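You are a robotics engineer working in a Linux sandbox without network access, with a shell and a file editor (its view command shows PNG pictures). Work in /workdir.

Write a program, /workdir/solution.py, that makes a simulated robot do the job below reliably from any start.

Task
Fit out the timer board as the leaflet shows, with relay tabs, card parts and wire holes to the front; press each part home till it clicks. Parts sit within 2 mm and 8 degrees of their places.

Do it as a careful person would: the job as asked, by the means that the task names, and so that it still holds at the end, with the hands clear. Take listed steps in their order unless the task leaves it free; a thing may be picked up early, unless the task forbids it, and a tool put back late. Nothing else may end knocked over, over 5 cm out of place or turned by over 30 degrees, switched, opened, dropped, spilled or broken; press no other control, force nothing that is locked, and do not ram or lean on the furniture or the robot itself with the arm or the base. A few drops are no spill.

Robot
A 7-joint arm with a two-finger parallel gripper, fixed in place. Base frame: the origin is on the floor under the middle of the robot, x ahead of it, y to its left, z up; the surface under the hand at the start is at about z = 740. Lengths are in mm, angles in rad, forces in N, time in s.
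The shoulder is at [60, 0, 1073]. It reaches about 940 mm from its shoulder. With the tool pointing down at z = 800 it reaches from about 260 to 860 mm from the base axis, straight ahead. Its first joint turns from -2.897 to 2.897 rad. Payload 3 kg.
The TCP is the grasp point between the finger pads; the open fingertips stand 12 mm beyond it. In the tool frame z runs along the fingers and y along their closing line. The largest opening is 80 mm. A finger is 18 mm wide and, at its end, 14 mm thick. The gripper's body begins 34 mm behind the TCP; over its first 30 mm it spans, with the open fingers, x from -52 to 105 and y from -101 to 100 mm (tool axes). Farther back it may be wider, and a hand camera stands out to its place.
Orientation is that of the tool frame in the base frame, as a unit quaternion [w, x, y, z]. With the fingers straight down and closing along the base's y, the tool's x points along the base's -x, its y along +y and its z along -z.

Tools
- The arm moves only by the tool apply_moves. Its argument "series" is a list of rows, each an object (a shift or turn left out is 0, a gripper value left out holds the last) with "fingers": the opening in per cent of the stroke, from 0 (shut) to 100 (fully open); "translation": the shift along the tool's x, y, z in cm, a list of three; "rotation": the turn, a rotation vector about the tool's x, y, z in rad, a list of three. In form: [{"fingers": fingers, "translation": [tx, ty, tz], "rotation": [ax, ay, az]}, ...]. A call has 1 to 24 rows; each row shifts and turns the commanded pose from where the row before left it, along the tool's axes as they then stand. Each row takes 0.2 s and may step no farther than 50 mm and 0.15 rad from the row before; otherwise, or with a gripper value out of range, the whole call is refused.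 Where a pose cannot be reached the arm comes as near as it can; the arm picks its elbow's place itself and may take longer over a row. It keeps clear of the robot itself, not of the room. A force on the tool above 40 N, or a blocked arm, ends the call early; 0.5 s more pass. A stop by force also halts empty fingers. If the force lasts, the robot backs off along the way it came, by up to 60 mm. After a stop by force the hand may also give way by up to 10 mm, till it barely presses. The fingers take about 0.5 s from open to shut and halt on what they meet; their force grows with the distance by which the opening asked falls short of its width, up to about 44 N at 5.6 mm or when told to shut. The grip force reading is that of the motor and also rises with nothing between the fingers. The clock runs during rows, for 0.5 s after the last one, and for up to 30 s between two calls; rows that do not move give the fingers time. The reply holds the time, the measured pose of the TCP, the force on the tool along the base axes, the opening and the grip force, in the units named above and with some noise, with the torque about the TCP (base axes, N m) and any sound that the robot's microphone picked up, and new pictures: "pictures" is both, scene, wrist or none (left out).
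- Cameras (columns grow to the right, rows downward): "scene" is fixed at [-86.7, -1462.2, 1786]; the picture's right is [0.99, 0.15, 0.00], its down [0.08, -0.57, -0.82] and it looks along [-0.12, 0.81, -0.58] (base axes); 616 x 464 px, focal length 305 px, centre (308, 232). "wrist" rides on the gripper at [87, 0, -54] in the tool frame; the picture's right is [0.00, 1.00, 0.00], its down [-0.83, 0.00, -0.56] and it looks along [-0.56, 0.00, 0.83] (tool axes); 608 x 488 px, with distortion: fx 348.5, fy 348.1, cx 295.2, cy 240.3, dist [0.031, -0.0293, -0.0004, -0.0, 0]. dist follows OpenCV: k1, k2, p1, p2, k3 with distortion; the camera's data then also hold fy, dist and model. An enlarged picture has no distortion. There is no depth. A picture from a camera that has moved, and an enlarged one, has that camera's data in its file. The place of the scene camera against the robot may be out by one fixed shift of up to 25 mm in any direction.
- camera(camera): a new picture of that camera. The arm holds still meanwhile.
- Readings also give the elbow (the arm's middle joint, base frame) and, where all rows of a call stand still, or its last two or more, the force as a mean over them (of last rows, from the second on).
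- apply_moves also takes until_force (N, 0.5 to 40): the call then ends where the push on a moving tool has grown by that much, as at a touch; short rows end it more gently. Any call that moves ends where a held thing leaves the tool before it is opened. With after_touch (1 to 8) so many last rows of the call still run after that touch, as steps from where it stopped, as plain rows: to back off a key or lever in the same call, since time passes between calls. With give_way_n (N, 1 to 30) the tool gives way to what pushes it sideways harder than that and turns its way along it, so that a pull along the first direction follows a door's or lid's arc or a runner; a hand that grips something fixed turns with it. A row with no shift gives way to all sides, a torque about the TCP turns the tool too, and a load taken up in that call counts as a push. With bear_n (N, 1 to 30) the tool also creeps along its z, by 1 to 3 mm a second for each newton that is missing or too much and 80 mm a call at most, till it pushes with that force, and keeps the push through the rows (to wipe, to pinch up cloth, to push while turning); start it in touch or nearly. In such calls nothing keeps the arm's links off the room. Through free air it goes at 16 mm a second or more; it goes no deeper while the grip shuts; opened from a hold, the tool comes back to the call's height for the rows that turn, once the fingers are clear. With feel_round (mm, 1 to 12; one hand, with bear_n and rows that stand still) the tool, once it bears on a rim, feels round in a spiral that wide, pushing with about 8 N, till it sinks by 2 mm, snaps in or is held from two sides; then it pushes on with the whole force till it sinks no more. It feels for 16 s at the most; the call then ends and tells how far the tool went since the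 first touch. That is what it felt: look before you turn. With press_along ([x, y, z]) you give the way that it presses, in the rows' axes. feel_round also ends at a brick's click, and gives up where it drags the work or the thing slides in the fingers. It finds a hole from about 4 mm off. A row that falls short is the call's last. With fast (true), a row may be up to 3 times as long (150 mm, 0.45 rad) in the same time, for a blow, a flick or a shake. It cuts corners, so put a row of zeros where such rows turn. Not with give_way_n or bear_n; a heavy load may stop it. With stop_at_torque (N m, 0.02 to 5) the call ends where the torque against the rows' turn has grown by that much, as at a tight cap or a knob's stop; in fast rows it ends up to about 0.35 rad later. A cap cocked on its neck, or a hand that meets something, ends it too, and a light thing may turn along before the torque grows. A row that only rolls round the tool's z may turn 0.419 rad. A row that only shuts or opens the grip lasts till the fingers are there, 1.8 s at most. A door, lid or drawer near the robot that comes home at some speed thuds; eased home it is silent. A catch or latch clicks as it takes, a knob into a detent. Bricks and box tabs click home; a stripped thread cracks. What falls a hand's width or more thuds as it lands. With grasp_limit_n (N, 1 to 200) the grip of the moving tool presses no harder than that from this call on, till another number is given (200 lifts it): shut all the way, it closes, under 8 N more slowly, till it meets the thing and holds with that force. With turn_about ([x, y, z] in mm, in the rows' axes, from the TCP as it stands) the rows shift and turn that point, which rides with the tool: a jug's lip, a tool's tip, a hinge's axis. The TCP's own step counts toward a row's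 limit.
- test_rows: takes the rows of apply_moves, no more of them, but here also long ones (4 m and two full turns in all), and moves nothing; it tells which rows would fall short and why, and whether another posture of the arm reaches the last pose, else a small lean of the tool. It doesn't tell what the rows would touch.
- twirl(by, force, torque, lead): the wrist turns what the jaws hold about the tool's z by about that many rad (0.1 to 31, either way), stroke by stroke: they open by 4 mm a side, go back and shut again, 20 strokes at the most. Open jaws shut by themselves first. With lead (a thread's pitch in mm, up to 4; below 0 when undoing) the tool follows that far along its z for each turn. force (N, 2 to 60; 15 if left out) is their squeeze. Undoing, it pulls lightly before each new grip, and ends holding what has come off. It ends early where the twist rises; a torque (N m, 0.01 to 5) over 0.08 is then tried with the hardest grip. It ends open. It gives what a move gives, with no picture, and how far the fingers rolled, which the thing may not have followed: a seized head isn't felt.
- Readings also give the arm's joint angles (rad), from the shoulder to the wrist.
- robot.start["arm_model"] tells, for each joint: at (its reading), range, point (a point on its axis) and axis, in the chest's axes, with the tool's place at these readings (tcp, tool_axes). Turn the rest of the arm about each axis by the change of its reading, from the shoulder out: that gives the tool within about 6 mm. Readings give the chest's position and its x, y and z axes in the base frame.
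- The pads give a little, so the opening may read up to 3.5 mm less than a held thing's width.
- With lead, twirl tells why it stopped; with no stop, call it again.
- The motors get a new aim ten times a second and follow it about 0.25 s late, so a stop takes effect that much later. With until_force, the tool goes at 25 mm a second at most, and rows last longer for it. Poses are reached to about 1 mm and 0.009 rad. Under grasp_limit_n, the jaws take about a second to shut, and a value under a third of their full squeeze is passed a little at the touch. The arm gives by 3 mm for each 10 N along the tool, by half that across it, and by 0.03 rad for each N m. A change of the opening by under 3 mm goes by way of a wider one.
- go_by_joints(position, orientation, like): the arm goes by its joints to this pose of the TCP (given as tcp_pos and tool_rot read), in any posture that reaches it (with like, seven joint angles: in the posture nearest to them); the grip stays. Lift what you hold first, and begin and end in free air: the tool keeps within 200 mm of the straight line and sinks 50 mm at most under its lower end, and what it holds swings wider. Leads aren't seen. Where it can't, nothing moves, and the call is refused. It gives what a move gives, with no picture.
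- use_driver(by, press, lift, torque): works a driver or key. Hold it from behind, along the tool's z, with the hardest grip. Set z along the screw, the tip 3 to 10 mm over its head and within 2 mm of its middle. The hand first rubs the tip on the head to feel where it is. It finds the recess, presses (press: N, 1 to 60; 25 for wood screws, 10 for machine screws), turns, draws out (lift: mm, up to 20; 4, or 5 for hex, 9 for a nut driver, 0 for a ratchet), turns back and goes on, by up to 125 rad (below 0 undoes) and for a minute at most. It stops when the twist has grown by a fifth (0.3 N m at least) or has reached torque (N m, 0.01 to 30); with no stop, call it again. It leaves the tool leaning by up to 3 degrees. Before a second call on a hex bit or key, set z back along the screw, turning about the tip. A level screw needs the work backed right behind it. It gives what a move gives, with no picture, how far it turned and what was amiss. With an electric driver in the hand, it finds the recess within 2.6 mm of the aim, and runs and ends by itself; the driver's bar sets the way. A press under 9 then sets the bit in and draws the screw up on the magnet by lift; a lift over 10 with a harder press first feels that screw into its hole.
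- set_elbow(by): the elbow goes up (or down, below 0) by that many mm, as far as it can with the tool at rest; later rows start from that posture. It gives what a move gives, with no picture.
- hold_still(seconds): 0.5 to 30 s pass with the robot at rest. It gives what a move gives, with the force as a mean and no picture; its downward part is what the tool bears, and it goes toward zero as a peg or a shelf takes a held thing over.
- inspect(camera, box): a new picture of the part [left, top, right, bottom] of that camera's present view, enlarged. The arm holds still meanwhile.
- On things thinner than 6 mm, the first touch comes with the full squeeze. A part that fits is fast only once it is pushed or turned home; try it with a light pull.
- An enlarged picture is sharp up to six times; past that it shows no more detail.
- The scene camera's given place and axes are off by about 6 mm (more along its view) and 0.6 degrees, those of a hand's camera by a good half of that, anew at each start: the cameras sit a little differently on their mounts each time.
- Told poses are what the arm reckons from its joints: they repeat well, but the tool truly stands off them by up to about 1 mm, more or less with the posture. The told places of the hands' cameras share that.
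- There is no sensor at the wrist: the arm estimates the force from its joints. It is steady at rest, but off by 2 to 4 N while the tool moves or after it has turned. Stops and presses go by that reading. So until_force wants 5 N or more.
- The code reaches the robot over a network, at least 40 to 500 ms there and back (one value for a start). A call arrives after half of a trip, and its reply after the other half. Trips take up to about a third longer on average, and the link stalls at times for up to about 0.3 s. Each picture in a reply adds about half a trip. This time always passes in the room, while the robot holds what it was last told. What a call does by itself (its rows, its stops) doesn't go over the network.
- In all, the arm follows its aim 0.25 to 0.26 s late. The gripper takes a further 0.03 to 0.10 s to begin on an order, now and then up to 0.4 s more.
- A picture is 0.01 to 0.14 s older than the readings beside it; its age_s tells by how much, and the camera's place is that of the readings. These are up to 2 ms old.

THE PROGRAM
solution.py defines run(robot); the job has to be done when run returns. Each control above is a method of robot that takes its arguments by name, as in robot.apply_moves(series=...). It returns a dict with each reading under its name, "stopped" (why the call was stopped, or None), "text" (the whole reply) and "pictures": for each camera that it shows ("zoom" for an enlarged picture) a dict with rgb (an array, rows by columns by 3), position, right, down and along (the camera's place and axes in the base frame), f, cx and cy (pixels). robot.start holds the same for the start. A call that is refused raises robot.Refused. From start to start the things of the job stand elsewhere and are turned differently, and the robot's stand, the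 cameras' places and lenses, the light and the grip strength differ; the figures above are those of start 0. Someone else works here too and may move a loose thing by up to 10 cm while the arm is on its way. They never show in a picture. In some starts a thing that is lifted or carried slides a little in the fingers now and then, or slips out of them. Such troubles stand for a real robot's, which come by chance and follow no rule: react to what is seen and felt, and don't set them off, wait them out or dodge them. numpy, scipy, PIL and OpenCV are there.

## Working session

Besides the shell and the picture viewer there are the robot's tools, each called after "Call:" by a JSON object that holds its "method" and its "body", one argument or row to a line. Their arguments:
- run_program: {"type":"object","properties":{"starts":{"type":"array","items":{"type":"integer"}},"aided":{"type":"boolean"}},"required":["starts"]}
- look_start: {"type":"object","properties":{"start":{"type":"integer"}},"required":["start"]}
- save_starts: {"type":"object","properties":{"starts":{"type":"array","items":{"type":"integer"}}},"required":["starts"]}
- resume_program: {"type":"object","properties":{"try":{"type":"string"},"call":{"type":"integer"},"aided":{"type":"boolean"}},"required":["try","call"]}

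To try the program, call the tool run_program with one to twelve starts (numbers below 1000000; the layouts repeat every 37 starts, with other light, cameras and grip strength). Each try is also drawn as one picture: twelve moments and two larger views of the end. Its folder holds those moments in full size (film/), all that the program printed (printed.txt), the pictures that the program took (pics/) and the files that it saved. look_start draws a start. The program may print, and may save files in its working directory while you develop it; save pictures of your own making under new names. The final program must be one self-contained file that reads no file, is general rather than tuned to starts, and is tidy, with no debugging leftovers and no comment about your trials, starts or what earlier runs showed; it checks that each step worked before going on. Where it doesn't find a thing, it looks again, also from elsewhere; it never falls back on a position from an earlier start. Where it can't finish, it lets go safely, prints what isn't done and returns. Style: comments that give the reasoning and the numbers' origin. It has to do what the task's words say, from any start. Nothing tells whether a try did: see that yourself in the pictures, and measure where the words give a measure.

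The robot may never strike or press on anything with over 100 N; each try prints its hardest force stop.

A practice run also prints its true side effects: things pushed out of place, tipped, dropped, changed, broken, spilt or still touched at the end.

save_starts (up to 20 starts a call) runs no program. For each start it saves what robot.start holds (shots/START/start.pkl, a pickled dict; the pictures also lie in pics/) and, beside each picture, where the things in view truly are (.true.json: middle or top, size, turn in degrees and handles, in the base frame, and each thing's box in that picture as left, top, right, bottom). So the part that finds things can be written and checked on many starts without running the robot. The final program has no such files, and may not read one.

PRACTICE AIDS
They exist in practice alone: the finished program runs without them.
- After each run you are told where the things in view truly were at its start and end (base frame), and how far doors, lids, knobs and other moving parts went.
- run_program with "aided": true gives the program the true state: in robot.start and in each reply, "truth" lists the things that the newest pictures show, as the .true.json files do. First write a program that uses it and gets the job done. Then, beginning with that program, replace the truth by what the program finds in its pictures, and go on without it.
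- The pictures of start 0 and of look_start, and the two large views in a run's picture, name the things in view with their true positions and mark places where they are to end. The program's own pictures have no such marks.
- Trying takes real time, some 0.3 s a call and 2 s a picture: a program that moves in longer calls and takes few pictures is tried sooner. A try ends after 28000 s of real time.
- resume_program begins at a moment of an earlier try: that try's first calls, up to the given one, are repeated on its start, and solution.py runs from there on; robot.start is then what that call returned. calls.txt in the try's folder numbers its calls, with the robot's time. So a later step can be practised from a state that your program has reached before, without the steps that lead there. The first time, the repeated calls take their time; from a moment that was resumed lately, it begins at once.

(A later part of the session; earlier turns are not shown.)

```bash
cd /workdir && cat src/80_job.py; cat dev/drop.py; cat dev/trace.py; cat dev/rec.py
```

```text
# ---------------------------------------------------------------------------------------------
# The job
# ---------------------------------------------------------------------------------------------
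class Job:
    def __init__(self, arm):
        self.arm, self.scene, self.surveys, self.grip = arm, Scene(arm), 0, None
        self.scene.get_bearings()

    def fit_part(self, steps):
        """Do the first of the steps left. Each round acts on what is seen then, whatever went before."""
        name, troubles, self.surveys = steps[0][0].name, 0, 0
        for _ in range(20):
            tool = None
            try:
                move = self.next_move(steps)
                if move is None:
                    break
                tool = move.start @ move.grip.tool
                self.pick(move)
                tool = move.end @ move.grip.tool
                if move.final:
                    return self.press_home(move.end)
                self.set_down(move.end)
            except Trouble as trouble:
                print(f"{name}: {trouble}")
                self.free_hand()
                troubles += 1
                if troubles == 7:
                    break
                if tool is not None:
                    self.scene.mishaps.append(tool)
                # A part that is lost must be found first, and something may have been put in the way.
                if troubles % 2 == 0 or any(self.scene.missing(kind) for kind, _ in steps):
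                    self.scene.take_stock(self.scene.survey(troubles - 1))
        raise Trouble(f"the {name} couldn't be found, taken or pressed home")

    def next_move(self, steps):
        """What to move next: the step's part or one that has to make way. Looks round if need be."""
        scene, (kind, seat) = self.scene, steps[0]
        goal = scene.board @ pose(seat)
        move = plan_ahead(scene, steps)
        while move is None:
            wanted = sorted(scene.loose(kind), key=lambda part: norm(part.frame - goal))
            for planner, part in itertools.product((plan, plan_fetching, plan_clearing), wanted):
                move = move or planner(scene, part, goal)
            if move or self.surveys == 4:
                break
            scene.parts = [part for part in scene.parts if part not in wanted]
            scene.take_stock(scene.survey(self.surveys))
            self.surveys += 1
        return move

    # -- picking

    def pick(self, move):
        arm, scene, part, grip = self.arm, self.scene, move.part, move.grip
        part.frame, self.grip = move.start, grip
        scene.travel(shifted(part.frame @ grip.tool, 30 * Z), opening=grip.opening)
        # A last look, from the posture of the grasp: the part may have been moved meanwhile.
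        shot = arm.zoom(part.middle, part.kind.size + 30)
        share, frame = refine([shot], part.kind, part.frame, [1.5, 1.5, 0.3, 0.01, 0.01, 0.05],
                              (2, 1, 0.5, 0.6), scene.around(part.middle, [part]))
        if share < 0.45 or norm(carry(frame, part.kind.middle) - part.middle) > 4:
            self.look_again(part)
            raise Trouble("it isn't where it was")
        part.frame = frame
        tool = frame @ grip.tool
        arm.settle(shifted(tool, 20 * Z))
        if arm.shift(-20 * Z, step=3, until_force=8, rest=1) and arm.tool[2, 3] > tool[2, 3] + 1.5:
            arm.shift(30 * Z)
            self.look_again(part)
            raise Trouble("the hand met something on its way down")
        arm.settle(tool)
        if grip.deeper and move.route is None:
            arm.shift(-grip.deeper * Z, step=1, rest=1)
        arm.follow([], opening=0, rest=1)
        if not self.holds():
            arm.follow([], opening=grip.opening, rest=1)
            arm.shift(30 * Z, step=8)
            self.look_again(part)
            raise Trouble("the fingers didn't close on it squarely")
        # The pads centre and square the part; only its place along their faces stays as it was.
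        miss = (inv(arm.tool) @ tool)[:3, 3]
        scene.held, scene.in_hand = part, shifted(inv(grip.tool), miss * (1, 0, 1))
        free = move.route is None or self.slide(move.route)
        if not free or arm.shift(20 * Z, step=4, until_force=25) or not self.holds():
            self.let_go()
            self.look_again(part)
            raise Trouble("it didn't come up with the hand")

    def slide(self, route):
        """Draw the held pin along a route. Returns whether it got to the end.

        It takes up to 17 N to slide, and the arm yields 0.35 mm to each N. So each step aims that
        far ahead of where the hand is, and 3 mm more, in the direction that the route goes on.
        """
        arm, reached = self.arm, [-9] * 4
        while self.holds():
            here = arm.tool[:3, 3]
            reached.append(norm(route - here, axis=1).argmin())
            if reached[-1] > len(route) - 4 or reached[-1] < reached[-5] + 2:
                break
            way, lag = (route[min(reached[-1] + 4, len(route) - 1)] - here) * (1, 1, 0), (arm.aim[:3, 3] - here) * (1, 1, 0)
            if arm.follow([shifted(arm.aim, way / norm(way) * min(norm(lag) + 3, 10) - lag)]):
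                break
        arm.shift((arm.tool - arm.aim)[:3, 3] * (1, 1, 0))
        return reached[-1] > len(route) - 4

    def holds(self):
        """The pads give, so the opening reads 0.7 to 1.8 mm less than the width held."""
        width = self.grip.width
        return (0.4 if self.grip.rough else max(width - 2.8, 0.4)) < self.arm.gap < width + 0.5 + 3 * self.grip.rough

    def look_again(self, part):
        scene = self.scene
        scene.parts.remove(part)
        scene.examine(part.middle, [kind for kind in KINDS if kind is part.kind or kind.hue and kind.hue == part.kind.hue])

    # -- placing

    def see_in_hand(self):
        """Measure the held part's pose in the hand, where it may have slid down or swung."""
        arm, scene, kind = self.arm, self.scene, self.scene.held.kind
        if not self.holds():
            raise Trouble("it has slipped in the fingers")
        middle = carry(scene.in_hand, kind.middle)
        centred = shifted(scene.in_hand, -carry(scene.in_hand, kind.hold[3] * Z) * Y)
        shot = arm.zoom(carry(arm.tool, middle), kind.size + 25)
        blockers, down = scene.around(carry(arm.tool, middle)), shot.tool[:3, :3].T @ -Z * (1, 0, 1)

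        def match(guess, reaches):
            """The pads leave it a shift along their faces and a swing; a change has to earn its keep."""
            def place(values, _=None):
                return shot.tool @ turned_about(middle, values[3] * Y) @ shifted(guess, values[:3])
            values, share = fit([shot], kind.solids, place, [0.7, 0.5, 1, 0.03], reaches, blockers)
            seen = inv(shot.tool) @ place(values)
            shift, swung = carry(seen, kind.middle) - middle, norm(turn_vector(seen @ inv(centred)))
            doubt = min(0.02 * norm(shift), 0.05) + 0.03 * abs(np.cross(shift, down)[1]) + swung
            return share - min(doubt, 0.2), seen

        guesses = [shifted(turned_about(4 * Z, swung * Y) @ centred, slid * down)
                   for slid in np.arange(-2, 13, 2) for swung in (-0.3, -0.15, 0, 0.15, 0.3)]
        guesses += [shifted(centred, aside * X) for aside in (-6, -4, -2, 2, 4, 6)]
        likely = sorted((match(guess, (1.2,)) for guess in guesses), key=first, reverse=True)[:4]
        share, seen = max((match(guess, (1.5, 0.8, 0.4, 0.5)) for _, guess in [(0, centred)] + likely), key=first)
        if share < 0.15:
            raise Trouble("it can't be made out in the fingers")
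        scene.in_hand = seen

    def hover(self, goal):
        """Hold the part over a pose, checked by eye. Returns the tool's pose for the part to be there."""
        arm, scene = self.arm, self.scene
        for _ in range(3):
            planned = goal @ inv(scene.in_hand)
            scene.travel(shifted(planned, 22 * Z))
            if not self.grip.rough:
                self.see_in_hand()
            tool, obstacles = goal @ inv(scene.in_hand), scene.obstacles()
            if (obstacles.clearance(HAND, tool) < 1
                    or obstacles.clearance(finger_solids(self.grip.opening - 2), tool) < -1):
                raise Trouble("as it is held now, the hand would be in the way")
            if norm(turn_vector(tool @ inv(planned))) < 0.1:
                break
        return tool

    def press_home(self, goal):
        arm, scene, part = self.arm, self.scene, self.scene.held
        for hardest in (30, 36):
            tool = self.hover(goal)
            # The arm's own error varies by up to 1 mm with its posture; the board as seen from here shows it.
            blockers = [solid for other in scene.parts if other is not part for solid in other.solids]
            blockers += moved(part.kind.solids, arm.tool @ scene.in_hand)
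            here = pose(goal[:3, 3])
            values, share = fit([arm.look()], moved(BOARD, inv(here) @ scene.board), lambda v, _: nudged(here, v),
                                [0.7, 0.7, 0.5, 0.002, 0.002, 0.003], (1.5, 1, 0.6, 0.6), blockers)
            tool = shifted(tool, values[:3] * (share > 0.3))
            arm.settle(shifted(tool, 13 * Z))
            arm.sounds = ""
            # The catches give at 10 to 20 N, and the arm yields 1 mm to each 2 N. A harder push
            # follows only where the part has gone into its socket, not where it stands on the rim.
            arm.shift(-25 * Z, step=1.2, until_force=9 if part.kind is SINK else 21)
            if part.kind is not SINK and "snap" not in arm.sounds and arm.tool[2, 3] < tool[2, 3] + 6.5:
                arm.shift(-22 * Z, step=1.2, until_force=hardest)
            short = arm.tool[2, 3] - tool[2, 3]
            arm.shift(max(arm.tool[2, 3] - arm.aim[2, 3] - 1, 0) * Z, step=3, rest=1)
            # The heat sink has no catch: it is home once it has sunk into its 5 mm deep frame.
            if short < 2 if part.kind is SINK else "snap" in arm.sounds:
                self.let_go()
                part.frame, part.seated = goal, True
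                return
            print(f"{part.kind.name}: no click, {short:.1f} mm short")
            arm.shift((22 - short) * Z, step=3)
        raise Trouble("it doesn't click home")

    def set_down(self, goal):
        arm, part = self.arm, self.scene.held
        tool = self.hover(goal)
        arm.settle(shifted(tool, 12 * Z))
        arm.shift(-13 * Z, step=1.2, until_force=6, rest=1)
        if arm.tool[2, 3] > tool[2, 3] + (10 if self.grip.rough else 5):
            arm.shift(20 * Z, step=4)
            raise Trouble("it met something as it was set down")
        self.let_go()
        self.look_again(part)

    def let_go(self):
        arm, scene = self.arm, self.scene
        if arm.gap > 0.4:
            scene.held.frame = arm.tool @ scene.in_hand
        scene.held = None
        arm.follow([], opening=self.grip.opening, rest=1)
        arm.shift(30 * Z, step=8)

    def free_hand(self):
        """After trouble: leave what the fingers still hold on a free spot, lowered until it touches."""
        arm, scene, part = self.arm, self.scene, self.scene.held
        if part is None:
            return
        self.grip = Grip(inv(scene.in_hand), arm.gap + 1, rough=self.grip.rough)
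        if arm.gap > 0.4:
            try:
                _, goal = cheapest_rest(scene, part, [self.grip], np.zeros(1))
                if goal is not None:
                    return self.set_down(goal)
            except Trouble as trouble:
                print(f"{part.kind.name}: {trouble}")
        if scene.held is None:
            return
        if arm.gap > 0.4:
            spot = carry(scene.board, free_spots(scene, scene.obstacles(), arm.tool[:3, 3])[0])
            scene.travel(pose(spot + 75 * Z, tool_rotation(heading_of(scene.board) + np.pi)))
            arm.shift(-65 * Z, step=3, until_force=6)
            self.let_go()
            self.look_again(part)
        else:
            scene.parts.remove(part)
            scene.held = None
            arm.follow([], opening=OPEN / 2, rest=1)

    def withdraw(self):
        """Hand empty, open, and well above the board."""
        self.free_hand()
        self.scene.look_at((0, -40, 35), 0, 0.2, 350)


def run(robot):
    job, steps = None, list(STEPS)
    try:
        job = Job(Arm(robot))
        while steps:
            job.fit_part(steps)
            steps.pop(0)
    except (Trouble, robot.Refused) as trouble:
        print(f"Stopped: {trouble}. Not fitted: {', '.join(kind.name for kind, _ in steps)}.")
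    try:
        if job:
            job.withdraw()
    except (Trouble, robot.Refused) as trouble:
        print(f"The hand couldn't be withdrawn: {trouble}.")
    if not steps:
        print("All parts are fitted.")
# stress hook: lets some parts fall on the way
import os as _os
_rng=np.random.default_rng(int.from_bytes(_os.urandom(4),'little'))
_todrop=[SINK,[BLUE_RELAY,YELLOW_RELAY][_rng.integers(2)],BLOCKS[_rng.integers(3)]]
if _rng.random()<.5: _todrop.append(BLOCKS[_rng.integers(3)])
_follow=Arm.follow
def _follow2(s,path,opening=None,rest=0,picture=False,**o):
    sc=_S[0]
    if sc and sc.held and sc.held.kind in _todrop and len(path)>9 and not o and norm((path[-1]-path[0])[:2,3])>40:
        _todrop.remove(sc.held.kind); k=int(_rng.uniform(.15,.9)*len(path)); r=_follow(s,path[:k])
        if r: return r
        _follow(s,path[k:k+1],opening=s.gap+10); _follow(s,[],opening=0,rest=3); say('DROPPED',sc.held.kind.name,_b(s.tool[:3,3]))
        s.aim=s.tool; return 'dropped by the hook'
    return _follow(s,path,opening,rest,picture,**o)
Arm.follow=_follow2


np.set_printoptions(suppress=True,linewidth=170,precision=1)
_T=[]; _R=[None]
def say(*a):
    _T.append(f"[{len(_R[0].log)-1}] "+' '.join(str(x) for x in a)); open('trace.txt','a').write(_T[-1]+'\n')
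def _wrap(cls,name,tag=None,after=None):
    f=getattr(cls,name) if cls else globals()[name]
    def g(*a,**k):
        old=_R[0].tag
        if tag: _R[0].tag=tag(*a,**k) if callable(tag) else tag
        t=_time.process_time()
        try: r=f(*a,**k)
        finally: _R[0].tag=old
        if after: after(r,_time.process_time()-t,*a,**k)
        return r
    if cls: setattr(cls,name,g)
    else: globals()[name]=g
_S=[None]
def _b(F): return carry(inv(_S[0].board),F)
def _d(F): G=inv(_S[0].board)@F; return f"{G[:3,3]} yaw {np.degrees(heading_of(G)):.0f} tilt {np.degrees(angle_between(G[:3,2],Z)):.0f}"
def _t(F): G=inv(_S[0].board)@F; h,l=heading_and_lean(F); return f"h {np.degrees(wrap(h-heading_of(_S[0].board))):.0f} lean {np.degrees(norm(l)):.0f}"
_wrap(Scene,'__init__',after=lambda r,t,s,a:_S.__setitem__(0,s))
_wrap(Scene,'get_bearings','cal',after=lambda r,t,s:say('bearings',s.board[:3,3],'leaflet',_d(s.leaflet),'parts',len(s.parts),'missing',[k.name for k in KINDS if s.missing(k)],f'cpu {t:.0f}'))
def _dump(r,t,s): _pickle.dump(dict(board=s.board,leaflet=s.leaflet,parts=[(p.kind.name,p.frame) for p in s.parts],camera=s.arm.camera.__dict__),open('scene.pkl','wb'))
_wrap(Scene,'get_bearings',after=_dump)
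_wrap(Scene,'survey','survey')
_last=[0]
_wrap(Scene,'recognise',after=lambda r,t,*a:_last.__setitem__(0,_last[0]+[round(float(r[0]),2)]))
def _ex(s,spot,kinds): _last[0]=[]; return 'examine '+kinds[0].name
_wrap(Scene,'examine',_ex,after=lambda r,t,s,spot,kinds:say('examine',kinds[0].hue or kinds[0].name,_last[0],(r.kind.name+' '+_d(r.frame)) if r else f'NOTHING at {_b(spot)}'))
_wrap(Job,'next_move',after=lambda r,t,*a:say('MOVE',r.part.kind.name,f'own {r.grip.cost:.1f}'+' ROUGH'*r.grip.rough+(f' SLIDE to {_b(r.route[-1])}' if r.route is not None else ''),'final' if r.final else 'to '+_d(r.end),'w',r.grip.width,r.grip.tool[:3,3],'pick',_t(r.start@r.grip.tool),'put',_t(r.end@r.grip.tool),f'cpu {t:.0f}') if r else say('NO MOVE'))
_fits=[]
_wrap(None,'fit',after=lambda r,t,*a,**k:_fits.append(r))
_wrap(Job,'pick',lambda s,m:'pick '+m.part.kind.name,after=lambda r,t,s,m:say('  picked',f'share {_fits[-1][1]:.2f}',_fits[-1][0][:3],'gap',s.arm.gap,'q',np.array(s.arm.reply['joint angles'])))
_wrap(Job,'slide',after=lambda r,t,s,q:say('  slid',r,_b(s.arm.tool[:3,3])))
_h=[0]; _H={}
def _ih(s): _h[0]=s.scene.in_hand; return 'hand '+s.scene.held.kind.name
_wrap(Job,'see_in_hand',after=lambda r,t,s:_H.__setitem__(len(_R[0].log)-1,(s.scene.held.kind.name,s.scene.in_hand)))
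_wrap(Job,'see_in_hand',_ih,after=lambda r,t,s:say('  in hand',[round(float(f[1]),2) for f in _fits[-4:]],carry(s.scene.in_hand,s.scene.held.kind.middle)-carry(_h[0],s.scene.held.kind.middle),np.degrees(turn_vector(s.scene.in_hand@inv(_h[0])))))
def _ph(r,t,s,g):
    L=_R[0].log; j=[i for i in range(len(L)-8,len(L)) if L[i][1].get('until_force') in(9,21,30)]
    say('  HOME board',f'{_fits[-1][1]:.2f}',_fits[-1][0][:3],'pushes',len(j),f'dz {L[j[-1]][2]["tcp_pos"][2]-(g@inv(s.scene.in_hand))[2,3]:.1f}' if j else '',s.arm.sounds)
_wrap(Job,'press_home','press',after=_ph)
_fp=Job.fit_part
def _fit_part(s,steps):
    try: _fp(s,steps)
    except Trouble as e: print('GAVE UP',e)
Job.fit_part=_fit_part
_print=print
def print(*a): say('!!',*a); _print(*a)
_run=run
def run(robot):
    _R[0]=robot=Recorder(robot); t=_time.process_time()
    try: _run(robot)
    finally:
        import resource; say('cpu',round(_time.process_time()-t),'MB',resource.getrusage(0).ru_maxrss//1000); robot.save(); _pickle.dump(_H,open('hands.pkl','wb')); open('trace.txt','w').write('\n'.join(_T)+'\n')
import pickle as _pickle, time as _time
class Recorder:
    def __init__(s,robot): s._r=robot; s.start=robot.start; s.Refused=robot.Refused; s.log=[('start',{},s._pack(robot.start))]; s.tag=None
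    def _pack(s,r):
        r=dict(r); r['pictures']={k:{**p,'rgb':cv2.imencode('.jpg',np.ascontiguousarray(p['rgb']),[cv2.IMWRITE_JPEG_QUALITY,97,cv2.IMWRITE_JPEG_SAMPLING_FACTOR,cv2.IMWRITE_JPEG_SAMPLING_FACTOR_444])[1]} for k,p in (r.get('pictures') or {}).items() if k!='scene'}
        r['tag']=getattr(s,'__dict__').get('tag'); return r
    def __getattr__(s,n):
        def f(**k):
            r=getattr(s._r,n)(**k); s.log.append((n,k,s._pack(r))); return r
        return f
    def save(s): _pickle.dump(s.log,open('log.pkl','wb'))
```

```bash
cd /workdir && for s in 10 20 22; do echo "=== $s"; grep -n -E "!!|DROPPED|NO MOVE" runs/020_start$s/trace.txt | cut -c1-170 | head -30; done; cat dev/load.py dev/mc.py
```

```text
=== 10
18:[78] DROPPED short terminal block [-334.2  -45.1  106.3]
19:[78] !! heat sink: the arm stopped on its way (dropped by the hook)
23:[97] DROPPED heat sink [68.5 -3.7 76.2]
24:[97] !! heat sink: the arm stopped on its way (dropped by the hook)
46:[205] NO MOVE
47:[205] !! GAVE UP the heat sink couldn't be found, taken or pressed home
67:[314] !! fuse: no click, 12.6 mm short
69:[324] !! fuse: no click, 12.8 mm short
70:[325] !! fuse: it doesn't click home
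76:[355] !! fuse: no click, 13.0 mm short
78:[364] !! fuse: no click, 13.6 mm short
79:[365] !! fuse: it doesn't click home
88:[407] !! fuse: no click, 13.2 mm short
90:[417] !! fuse: no click, 13.4 mm short
91:[418] !! fuse: it doesn't click home
97:[448] !! fuse: no click, 13.2 mm short
99:[457] !! fuse: no click, 13.2 mm short
100:[458] !! fuse: it doesn't click home
110:[515] !! fuse: no click, 13.9 mm short
112:[523] !! fuse: no click, 13.3 mm short
113:[524] !! fuse: it doesn't click home
119:[556] !! fuse: no click, 9.0 mm short
121:[559] !! fuse: as it is held now, the hand would be in the way
130:[614] !! fuse: no click, 9.4 mm short
132:[624] !! fuse: no click, 7.5 mm short
133:[625] !! fuse: it doesn't click home
136:[639] !! GAVE UP the fuse couldn't be found, taken or pressed home
147:[702] DROPPED yellow relay [-43.5 -29.8  90. ]
148:[702] !! yellow relay: the arm stopped on its way (dropped by the hook)
175:[907] NO MOVE
=== 20
18:[107] !! heat sink: it isn't where it was
21:[121] DROPPED heat sink [ 80.5 -14.6  74.6]
22:[121] !! heat sink: the arm stopped on its way (dropped by the hook)
45:[236] NO MOVE
46:[236] !! GAVE UP the heat sink couldn't be found, taken or pressed home
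66:[335] !! fuse: no click, 13.6 mm short
68:[345] !! fuse: no click, 14.0 mm short
69:[346] !! fuse: it doesn't click home
134:[686] NO MOVE
135:[686] !! GAVE UP the fuse couldn't be found, taken or pressed home
142:[719] DROPPED yellow relay [-18.6 -87.1  89.7]
143:[719] !! yellow relay: the arm stopped on its way (dropped by the hook)
175:[896] DROPPED long terminal block [ 81.2 -90.   77.5]
176:[896] !! long terminal block: the arm stopped on its way (dropped by the hook)
194:[997] !! long terminal block: it isn't where it was
210:[1090] !! long terminal block: the hand met something on its way down
213:[1101] !! long terminal block: it isn't where it was
229:[1194] !! long terminal block: it isn't where it was
232:[1215] !! long terminal block: the hand met something on its way down
248:[1305] !! long terminal block: it isn't where it was
249:[1305] !! GAVE UP the long terminal block couldn't be found, taken or pressed home
250:[1306] !! All parts are fitted.
=== 22
18:[80] DROPPED heat sink [ 75.5 -32.3  74.9]
19:[80] !! heat sink: the arm stopped on its way (dropped by the hook)
41:[188] NO MOVE
42:[188] !! GAVE UP the heat sink couldn't be found, taken or pressed home
45:[196] !! push pin: the arm stopped on its way (stopped in row 24: the held thing left the tool; the commanded pose is now the measured one)
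77:[370] !! fuse: no click, 11.6 mm short
79:[380] !! fuse: no click, 13.9 mm short
80:[381] !! fuse: it doesn't click home
86:[415] !! fuse: no click, 9.3 mm short
88:[425] !! fuse: no click, 10.1 mm short
89:[426] !! fuse: it doesn't click home
99:[478] !! fuse: it isn't where it was
110:[531] DROPPED blue relay [-137.6  -40.8   89.7]
111:[531] !! blue relay: the arm stopped on its way (dropped by the hook)
125:[608] !! yellow relay: it isn't where it was
144:[696] DROPPED long terminal block [105.8 -22.   75.3]
145:[696] !! long terminal block: the arm stopped on its way (dropped by the hook)
157:[773] DROPPED long terminal block [ 140.2 -110.7   75.2]
158:[773] !! long terminal block: the arm stopped on its way (dropped by the hook)
169:[839] !! long terminal block: the arm stopped on its way (out of reach)
170:[840] !! GAVE UP the arm stopped on its way (out of reach)
171:[841] !! The hand couldn't be withdrawn: the arm stopped on its way (out of reach).
172:[841] !! All parts are fitted.
import pickle,json,time,glob,sys
for _f in sorted(glob.glob('src/[1-9]*.py')): exec(compile(open(_f).read(),_f,'exec'))
np.set_printoptions(suppress=True,linewidth=170,precision=3)
def load(run):
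    L=pickle.load(open(f'runs/{run}/log.pkl','rb'))
    for n,k,r in L:
        for p in r['pictures'].values(): p['rgb']=cv2.imdecode(p['rgb'],1)
    return L
class FakeRobot:
    def __init__(s,L): s.start=L[0][2]
def shots_of(L,cam=None):
    a=Arm(FakeRobot(L))
    if cam: a.camera=cam
    out=[]
    for n,k,r in L:
        a.take(r)
        if r['pictures']: a.shot.tag=r['tag']; a.shot.truth=r.get('truth'); out.append(a.shot)
    return a,out
def montage(ims,out,cols=4,w=400,flip=True):
    T=[]
    for im in ims:
        lab=None
        if isinstance(im,tuple): im,lab=im
        im=np.uint8(np.clip(im,0,255))
        im=cv2.resize(im[::-1,::-1,::-1] if flip else im[...,::-1],(w,int(w*488/608)),interpolation=cv2.INTER_AREA)
        if lab: cv2.putText(im,lab,(4,16),0,0.5,(0,255,255),1)
        T.append(im)
    while len(T)%cols: T.append(T[0]*0)
    cv2.imwrite(out,np.vstack([np.hstack(T[i:i+cols]) for i in range(0,len(T),cols)]),[1,90])
def draw(shot,solids,im=None,col=(255,0,255),blockers=()):
    im=np.uint8(shot.rgb.clip(0,255)) if im is None else im
    p,n,t=outline_points(shot,solids,shot.fingers()+list(blockers),4)
    for u in shot.project(p): cv2.circle(im,tuple(np.int32(u*8)),6,col,-1,cv2.LINE_AA,3)
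    return im
import os
def calibrated(run):
    """shots, board with a cached calibration"""
    L=load(run); a,S=shots_of(L); f=f'runs/{run}/cal.pkl'
    sv=[x for x in S if x.tag=='survey'][:3]
    if os.path.exists(f): a.camera.__dict__,board=pickle.load(open(f,'rb'))
    else:
        sh=sv[1]; c=sh.on_level(sh.centre,740); az=np.arctan2(c[1],c[0])-np.pi/2
        _,board=match_board(sh,c,500,2.5,az+np.radians(np.arange(-45,46,3)))
        measure_colour_cast(a.camera,sv,board)
        board=calibrate(a.camera,sv+[x for x in S if x.tag=='cal'],board); pickle.dump((a.camera.__dict__,board),open(f,'wb'))
    return a,S,board
def scene_of(run):
    """scene (no parts) and shots of a traced run"""
    L=load(run); a,S=shots_of(L); f=f'runs/{run}/cal.pkl'
    sv=[x for x in S if x.tag=='survey'][:3]
    if os.path.exists(f): a.camera.__dict__,board,lf=pickle.load(open(f,'rb'))
    else:
        sh=sv[1]; c=sh.on_level(sh.centre,740); az=np.arctan2(c[1],c[0])-np.pi/2
        _,board=match_board(sh,c,500,2.5,az+np.radians(np.arange(-45,46,3)))
        measure_colour_cast(a.camera,sv,board)
        board=calibrate(a.camera,sv+[x for x in S if x.tag=='cal'],board); lf=find_leaflet(sv,board); pickle.dump((a.camera.__dict__,board,lf),open(f,'wb'))
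    sc=Scene.__new__(Scene); sc.arm=a; sc.parts=[]; sc.held=None; sc.mishaps=[]; sc.board=board; sc.leaflet=lf
    return sc,S,L
def run_scene(run):
    """scene as dumped by a traced run, with all its shots (by call number)"""
    L=load(run); d=pickle.load(open(f'runs/{run}/scene.pkl','rb')); a=Arm(FakeRobot(L)); a.camera.__dict__=d['camera']; S={}
    for i,(n,k,r) in enumerate(L):
        a.take(r)
        if r['pictures']: a.shot.tag=r['tag']; S[i]=a.shot
    sc=Scene.__new__(Scene); sc.arm=a; sc.held=None; sc.mishaps=[]; sc.board=d['board']; sc.leaflet=d['leaflet']
    sc.parts=[Part([k for k in KINDS if k.name==n][0],F) for n,F in d['parts']]
    return sc,S,L
exec(open('dev/plantest.py').read().split("if __name__")[0])
KN={k.name:k for k in KINDS}
def restore(s,snap):
    sc=any_scene(s); n,st,i,_=snap; sc.parts=[]
    for name,F,seated,free in st:
        p=Part(KN[name],F); p.seated=seated; p.stays_free=free; sc.parts.append(p)
    return sc,list(STEPS)[-n:],sc.parts[i]
def case(seed,mode):
    rng=np.random.default_rng(seed)
    while True:
        s=int(rng.integers(37))
        if s==15: continue
        snaps=pickle.load(open(f'scenes/snap{s}.pkl','rb')); sc,steps,part=restore(s,snaps[rng.integers(len(snaps))])
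        k=part.kind; low=carry(inv(sc.board),carry(part.frame,k.corners))[:,2].min()
        if k in CARDS or k is FUSE or sc.is_stuck(part): continue
        if mode=='move' and low>3: continue
        if mode=='drop' and k is PIN: continue
        ob=Obstacles([x for x in sc.solids([part]) if x.corners[:,2].max()>sc.board[2,3]+1]); goal=carry(sc.board,steps[0][1])
        for _ in range(100):
            a=rng.uniform(0,2*np.pi); F=part.frame
            if mode=='move': d=rng.uniform(28,100)*np.array([np.cos(a),np.sin(a),0]); Rm=F[:3,:3]
            else: d=(goal-part.middle)*(1,1,0)*rng.uniform(0,.8)+rng.uniform(0,40)*np.array([np.cos(a),np.sin(a),0]); Rm=turn(rng.uniform(0,7)*Z)@ATTITUDES[0 if k is SINK else rng.integers(6)]
            if k is PIN and rng.random()<.5: Rm=turn(rng.uniform(0,7)*Z)@turn(np.pi/2*X)
            F=pose(part.middle+d,Rm)@pose(-k.middle); F[2,3]+=sc.board[2,3]-carry(F,k.corners)[:,2].min()
            x,y,_=carry(inv(sc.board)@F,k.middle)
            if BENCH_LEFT+25<x<BENCH_RIGHT-25 and BENCH_FRONT+20<y<250 and ob.clearance(k.solids,F)>(6 if mode=='move' else 1):
                part.frame=levelled(k,F); part.stays_free=False; return s,sc,steps,part
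def finish(sc,steps,part):
    job=Job.__new__(Job); job.scene=sc; job.arm=sc.arm; out=[]
    while steps and not part.seated:
        for n in range(8):
            job.surveys=4; m=job.next_move(steps)
            if m is None: return out+['FAIL '+steps[0][0].name]
            if not m.final or m.grip.cost>1: out.append(('' if m.part is part else m.part.kind.name[:6]+' ')+'R'*m.grip.rough+f'{m.grip.cost:.1f}/{lean(m.start@m.grip.tool)}')
            p=m.part; p.frame=m.end
            if m.final: p.seated=True; break
            if p.kind is PIN and p.frame[2,2]>.9: p.frame=shifted(p.frame,-4*Z)
            p.frame=levelled(p.kind,p.frame); p.stays_free=False
        else: return out+['LOOP']
        steps.pop(0)
    return out
if __name__=='__main__':
    mode=sys.argv[1]
    for seed in map(int,sys.argv[2:]):
        s,sc,steps,part=case(seed,mode); t=time.time()
        d=f"{seed} L{s} {part.kind.name[:10]} {carry(inv(sc.board),part.middle).round()} tilt {np.degrees(angle_between(part.frame[:3,2],Z)):.0f} r {norm(part.middle[:2]):.0f}"
        print(d,finish(sc,steps,part),f'{time.time()-t:.0f}s',flush=True)
```

```bash
cd /workdir && sed -n 147,176p runs/020_start10/trace.txt | cut -c1-150; echo ======; sed -n 175,200p runs/020_start20/trace.txt | cut -c1-170; echo =====;  sed -n 157,172p runs/020_start22/trace.txt | cut -c1-170; cat dev/multi.py dev/calls.py
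```

```text
[702] DROPPED yellow relay [-43.5 -29.8  90. ]
[702] !! yellow relay: the arm stopped on its way (dropped by the hook)
[710] examine yellow [0.65] yellow relay [-5.4 10.7 47.4] yaw -72 tilt 106
[716] examine lime [0.0, 0.0] NOTHING at [ 9.2 -4.8 22. ]
[724] examine lime [0.0, 0.0] NOTHING at [-48.4  41.6  22. ]
[733] examine lime [0.0] NOTHING at [-92.8  42.6  22. ]
[741] examine lime [0.0, 0.0, 0.15] NOTHING at [37.9  9.1 22. ]
[745] examine heat sink [0.11] NOTHING at [-2.  95.1 15. ]
[749] examine heat sink [0.08] NOTHING at [ 145.7 -123.6   15. ]
[753] examine heat sink [0.72] heat sink [-42.9 -39.   25. ] yaw 180 tilt 14
[753] MOVE heat sink own 0.0 to [ -50. -130.    0.] yaw 180 tilt 0 w 36 [-0.  -1.  19.9] pick h -90 lean 4 put h 90 lean 10 cpu 34
[762]   picked share 0.75 [ 0.9 -0.3  0.4] gap 35.6 q [ 0.6  0.5  0.2  2.2 -0.1  0.5 -3.1]
[765]   in hand [0.86, 0.8, 0.86, 0.9] [-0.   0.3 -0.1] [ 0.  -0.4 -0. ]
[776] examine heat sink [0.88] heat sink [ -49.8 -133.8   -0.1] yaw 180 tilt 0
[776] MOVE yellow relay own 2.1 to [-314.4   25.    10.8] yaw -0 tilt 90 w 28 [12.3  0.  21.9] pick h 164 lean 32 put h 0 lean 20 cpu 18
[789]   picked share 0.50 [ 0.2 -0.3 -0.2] gap 27.4 q [ 1.1  0.6 -0.5  2.4 -0.5 -0.4 -0.8]
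[792]   in hand [0.63, 0.63, 0.63, 0.58] [0.9 0.5 2.5] [ 0.   1.2 -0. ]
[804] examine yellow [0.7] yellow relay [-361.8   25.    11.6] yaw -18 tilt 89
[804] MOVE yellow relay own 0.6 to [-335.   25.    0.] yaw -0 tilt 0 w 28 [-9.1  0.  34.2] pick h -179 lean 29 put h -180 lean 60 cpu 12
[816]   picked share 0.47 [ 0.2 -1.4 -0.8] gap 27.4 q [ 0.7  0.8  0.5  1.9  0.4  0.4 -1.7]
[819]   in hand [0.28, 0.24, 0.27, 0.29] [0.1 0.3 0.6] [-0.   1.1  0. ]
[834] examine yellow [0.26, 0.16, 0.26] NOTHING at [-335.2   25.5   19.6]
[846] examine yellow [0.28, 0.21, 0.39] NOTHING at [-332.1   20.8   22. ]
[856] examine lime [0.0, 0.0] NOTHING at [-93.4  41.7  22. ]
[865] examine lime [0.0, 0.0] NOTHING at [-49.9  41.7  22. ]
[878] examine yellow [0.32, 0.15, 0.0] NOTHING at [-329.9   23.4   22. ]
[890] examine yellow [0.28, 0.22, 0.37] NOTHING at [-332.4   19.2   22. ]
[907] examine yellow [0.29, 0.26, 0.0] NOTHING at [-337.5   22.5   22. ]
[907] NO MOVE
[907] !! GAVE UP the yellow relay couldn't be found, taken or pressed home
======
[896] DROPPED long terminal block [ 81.2 -90.   77.5]
[896] !! long terminal block: the arm stopped on its way (dropped by the hook)
[909] examine lime [0.52, 0.51, 0.41] long terminal block [ 77.6 -89.6   0.4] yaw 12 tilt 4
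[919] examine lime [0.09, 0.04, 0.06] NOTHING at [-48.6  36.7  22. ]
[928] examine lime [0.0, 0.0, 0.0] NOTHING at [-26.6 -25.   22. ]
[932] examine fuse [0.27] NOTHING at [232.   11.5  16. ]
[941] examine fuse [0.31, 0.24, 0.22] NOTHING at [232.   49.5  16. ]
[945] examine fuse [0.27] NOTHING at [232.   11.5  16. ]
[949] examine fuse [0.15] NOTHING at [232.   49.5  16. ]
[957] examine fuse [0.31, 0.23, 0.21] NOTHING at [  52.7 -110.9   15. ]
[961] examine fuse [0.23] NOTHING at [  91.5 -130.6   15. ]
[965] examine fuse [0.07] NOTHING at [ 5.3 93.7 15. ]
[969] examine fuse [0.05] NOTHING at [-63.7  95.9  15. ]
[973] examine heat sink [0.19] NOTHING at [  51.4 -117.1   15. ]
[977] examine heat sink [0.05] NOTHING at [  84.4 -122.5   15. ]
[981] examine heat sink [0.09] NOTHING at [-3.3 93.6 15. ]
[985] examine heat sink [0.1] NOTHING at [-66.2  95.9  15. ]
[985] MOVE long terminal block own 0.3 final w 30.48 [-0.  -2.5 23.5] pick h 102 lean 4 put h 90 lean 0 cpu 2
[997] examine lime [0.51, 0.47, 0.5] long terminal block [ 77.4 -91.   -0.1] yaw 12 tilt 0
[997] !! long terminal block: it isn't where it was
[1010] examine lime [0.0, 0.08, 0.03] NOTHING at [-5.7 31.3 22. ]
[1021] examine fuse [0.33, 0.27, 0.24] NOTHING at [232.   11.5  16. ]
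[1025] examine fuse [0.04] NOTHING at [232.   49.5  16. ]
[1029] examine fuse [0.3] NOTHING at [232.   11.5  16. ]
[1033] examine fuse [0.14] NOTHING at [232.   49.5  16. ]
[1037] examine fuse [0.14] NOTHING at [  22.1 -107.9   15. ]
=====
[773] DROPPED long terminal block [ 140.2 -110.7   75.2]
[773] !! long terminal block: the arm stopped on its way (dropped by the hook)
[781] examine lime [0.72] long terminal block [127.5 -95.    6.6] yaw -131 tilt 89
[790] examine lime [0.14, 0.11, 0.08] NOTHING at [-3.6 30.7 22. ]
[799] examine lime [0.0, 0.0, 0.0] NOTHING at [-85.9  32.2  22. ]
[803] examine heat sink [0.07] NOTHING at [ 113.1 -138.    15. ]
[807] examine heat sink [0.0] NOTHING at [ 60.2 -95.7  15. ]
[811] examine heat sink [0.13] NOTHING at [344.9 -51.4  15. ]
[815] examine heat sink [0.12] NOTHING at [-232.6  -44.7   15. ]
[815] MOVE long terminal block own 1.4 to [-350.  -145.    -0.4] yaw -0 tilt 0 w 30.48 [ -0.  -11.3  18.4] pick h -41 lean 39 put h 90 lean 50 cpu 11
[828]   picked share 0.80 [-0.   0.3 -0.3] gap 29.7 q [ 0.4  0.6 -0.   2.   1.2  0.7  0.8]
[831]   in hand [0.62, 0.6, 0.62, 0.51] [-0.9  0.   0.1] [ 0.  -4.8  0. ]
[839] !! long terminal block: the arm stopped on its way (out of reach)
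[840] !! GAVE UP the arm stopped on its way (out of reach)
[841] !! The hand couldn't be withdrawn: the arm stopped on its way (out of reach).
[841] !! All parts are fitted.
exec(open('dev/load.py').read())
# multi.py run:call[:crop] ... -> /tmp/m.jpg ; "run:S<n>" = middle survey picture after call n, cropped on the board
ims=[]
for a in sys.argv[1:]:
    run,c=a.split(':'); sc,S,L=run_scene(run)
    if c[0]=='S':
        i=[i for i in S if i>int(c[1:]) and S[i].tag=='survey'][1]; sh=S[i]
        p=sh.project(carry(sc.board,(10,-25,20))).astype(int); im=sh.raw[max(p[1]-130,0):p[1]+130,max(p[0]-162,0):p[0]+162]
    else: i=int(c); im=S[i].raw
    ims.append((im,f'{run} {i}'))
montage(ims,'/tmp/m.jpg',cols=min(3,len(ims)),w=520)
exec(open('dev/load.py').read())
run,a,b=sys.argv[1],int(sys.argv[2]),int(sys.argv[3])
L=pickle.load(open(f'runs/{run}/log.pkl','rb')); B=pickle.load(open(f'runs/{run}/scene.pkl','rb'))['board']
np.set_printoptions(precision=1)
for i in range(a,min(b+1,len(L))):
    n,k,r=L[i]
    if 'tcp_pos' not in r or n in('inspect','camera'): print(i,n,r['tag']); continue
    print(i,n[:5],len(k.get('series',[])),{x:y for x,y in k.items() if x not in('series','pictures')} or '',carry(inv(B),r['tcp_pos']),'F',np.array(r['force'])@B[:3,:3],'gap',r['finger_gap'],r.get('heard') or '',(r['stopped'] or '')[:70])
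```

```bash
cd /workdir && cat dev/pics.py; ./py dev/pics.py 020_start10 822-834; cp /tmp/m.jpg /tmp/m1.jpg; ./py dev/pics.py 020_start20 900-909 987-997; cp /tmp/m.jpg /tmp/m2.jpg; ./py dev/calls.py 020_start22 828 841
```

```text
exec(open('dev/load.py').read())
run=sys.argv[1]; L=pickle.load(open(f'runs/{run}/log.pkl','rb')); ims=[]
want=[]
for a in sys.argv[2:]:
    if '-' in a: x,y=map(int,a.split('-')); want+=range(x,y+1)
    else: want.append(int(a))
for i in want:
    for p in L[i][2]['pictures'].values(): ims.append((cv2.imdecode(p['rgb'],1),f"{i} {L[i][2]['tag']}"))
montage(ims,'/tmp/m.jpg',cols=min(4 if len(ims)>6 else 3,len(ims)),w=400 if len(ims)>6 else 520)
828 apply 6 {'until_force': 25} [ 140.8 -106.2   38.3] F [ 0.2 -2.3 -0.6] gap 29.7  
829 apply 24  [-211.3 -142.8  131.1] F [ 3.5 -7.1 -0.6] gap 29.7  
830 apply 14  [-349.4 -157.3   40.5] F [ 3.6 -9.8  0.5] gap 29.7  
831 inspect hand long terminal block
832 apply 1  [-349.8 -155.6   29.8] F [ 4.2 -9.1  0.1] gap 29.7  
833 apply 1  [-349.9 -156.7   30.2] F [ 4.2 -8.7  0.7] gap 29.7  
834 apply 1  [-349.6 -156.6   30. ] F [ 4.5 -8.7  1.4] gap 29.7  
835 apply 12 {'until_force': 6} [-349.4 -156.2   18.9] F [ 0.3 -0.4  2.8] gap 29.7  
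836 apply 1  [-349.5 -156.1   17.9] F [-0.6 -0.2 -0.7] gap 36.7  
837 apply 4  [-349.6 -156.6   47.9] F [ 0.  -0.4 -1.1] gap 36.7  
838 set_e 0 {'by': 200} [-349.3 -156.5   47.7] F [ 0.9 -0.9 -0.6] gap 36.7  
839 apply 12  [-348.7 -160.9  112.3] F [-1.   2.   0.7] gap 36.7  
840 apply 9  [-347.5 -160.1  114.4] F [-0.7  1.1  0.9] gap 36.7  
841 apply 12  [-335.7 -158.9  118.8] F [-1.3  1.   0.4] gap 36.7  
```

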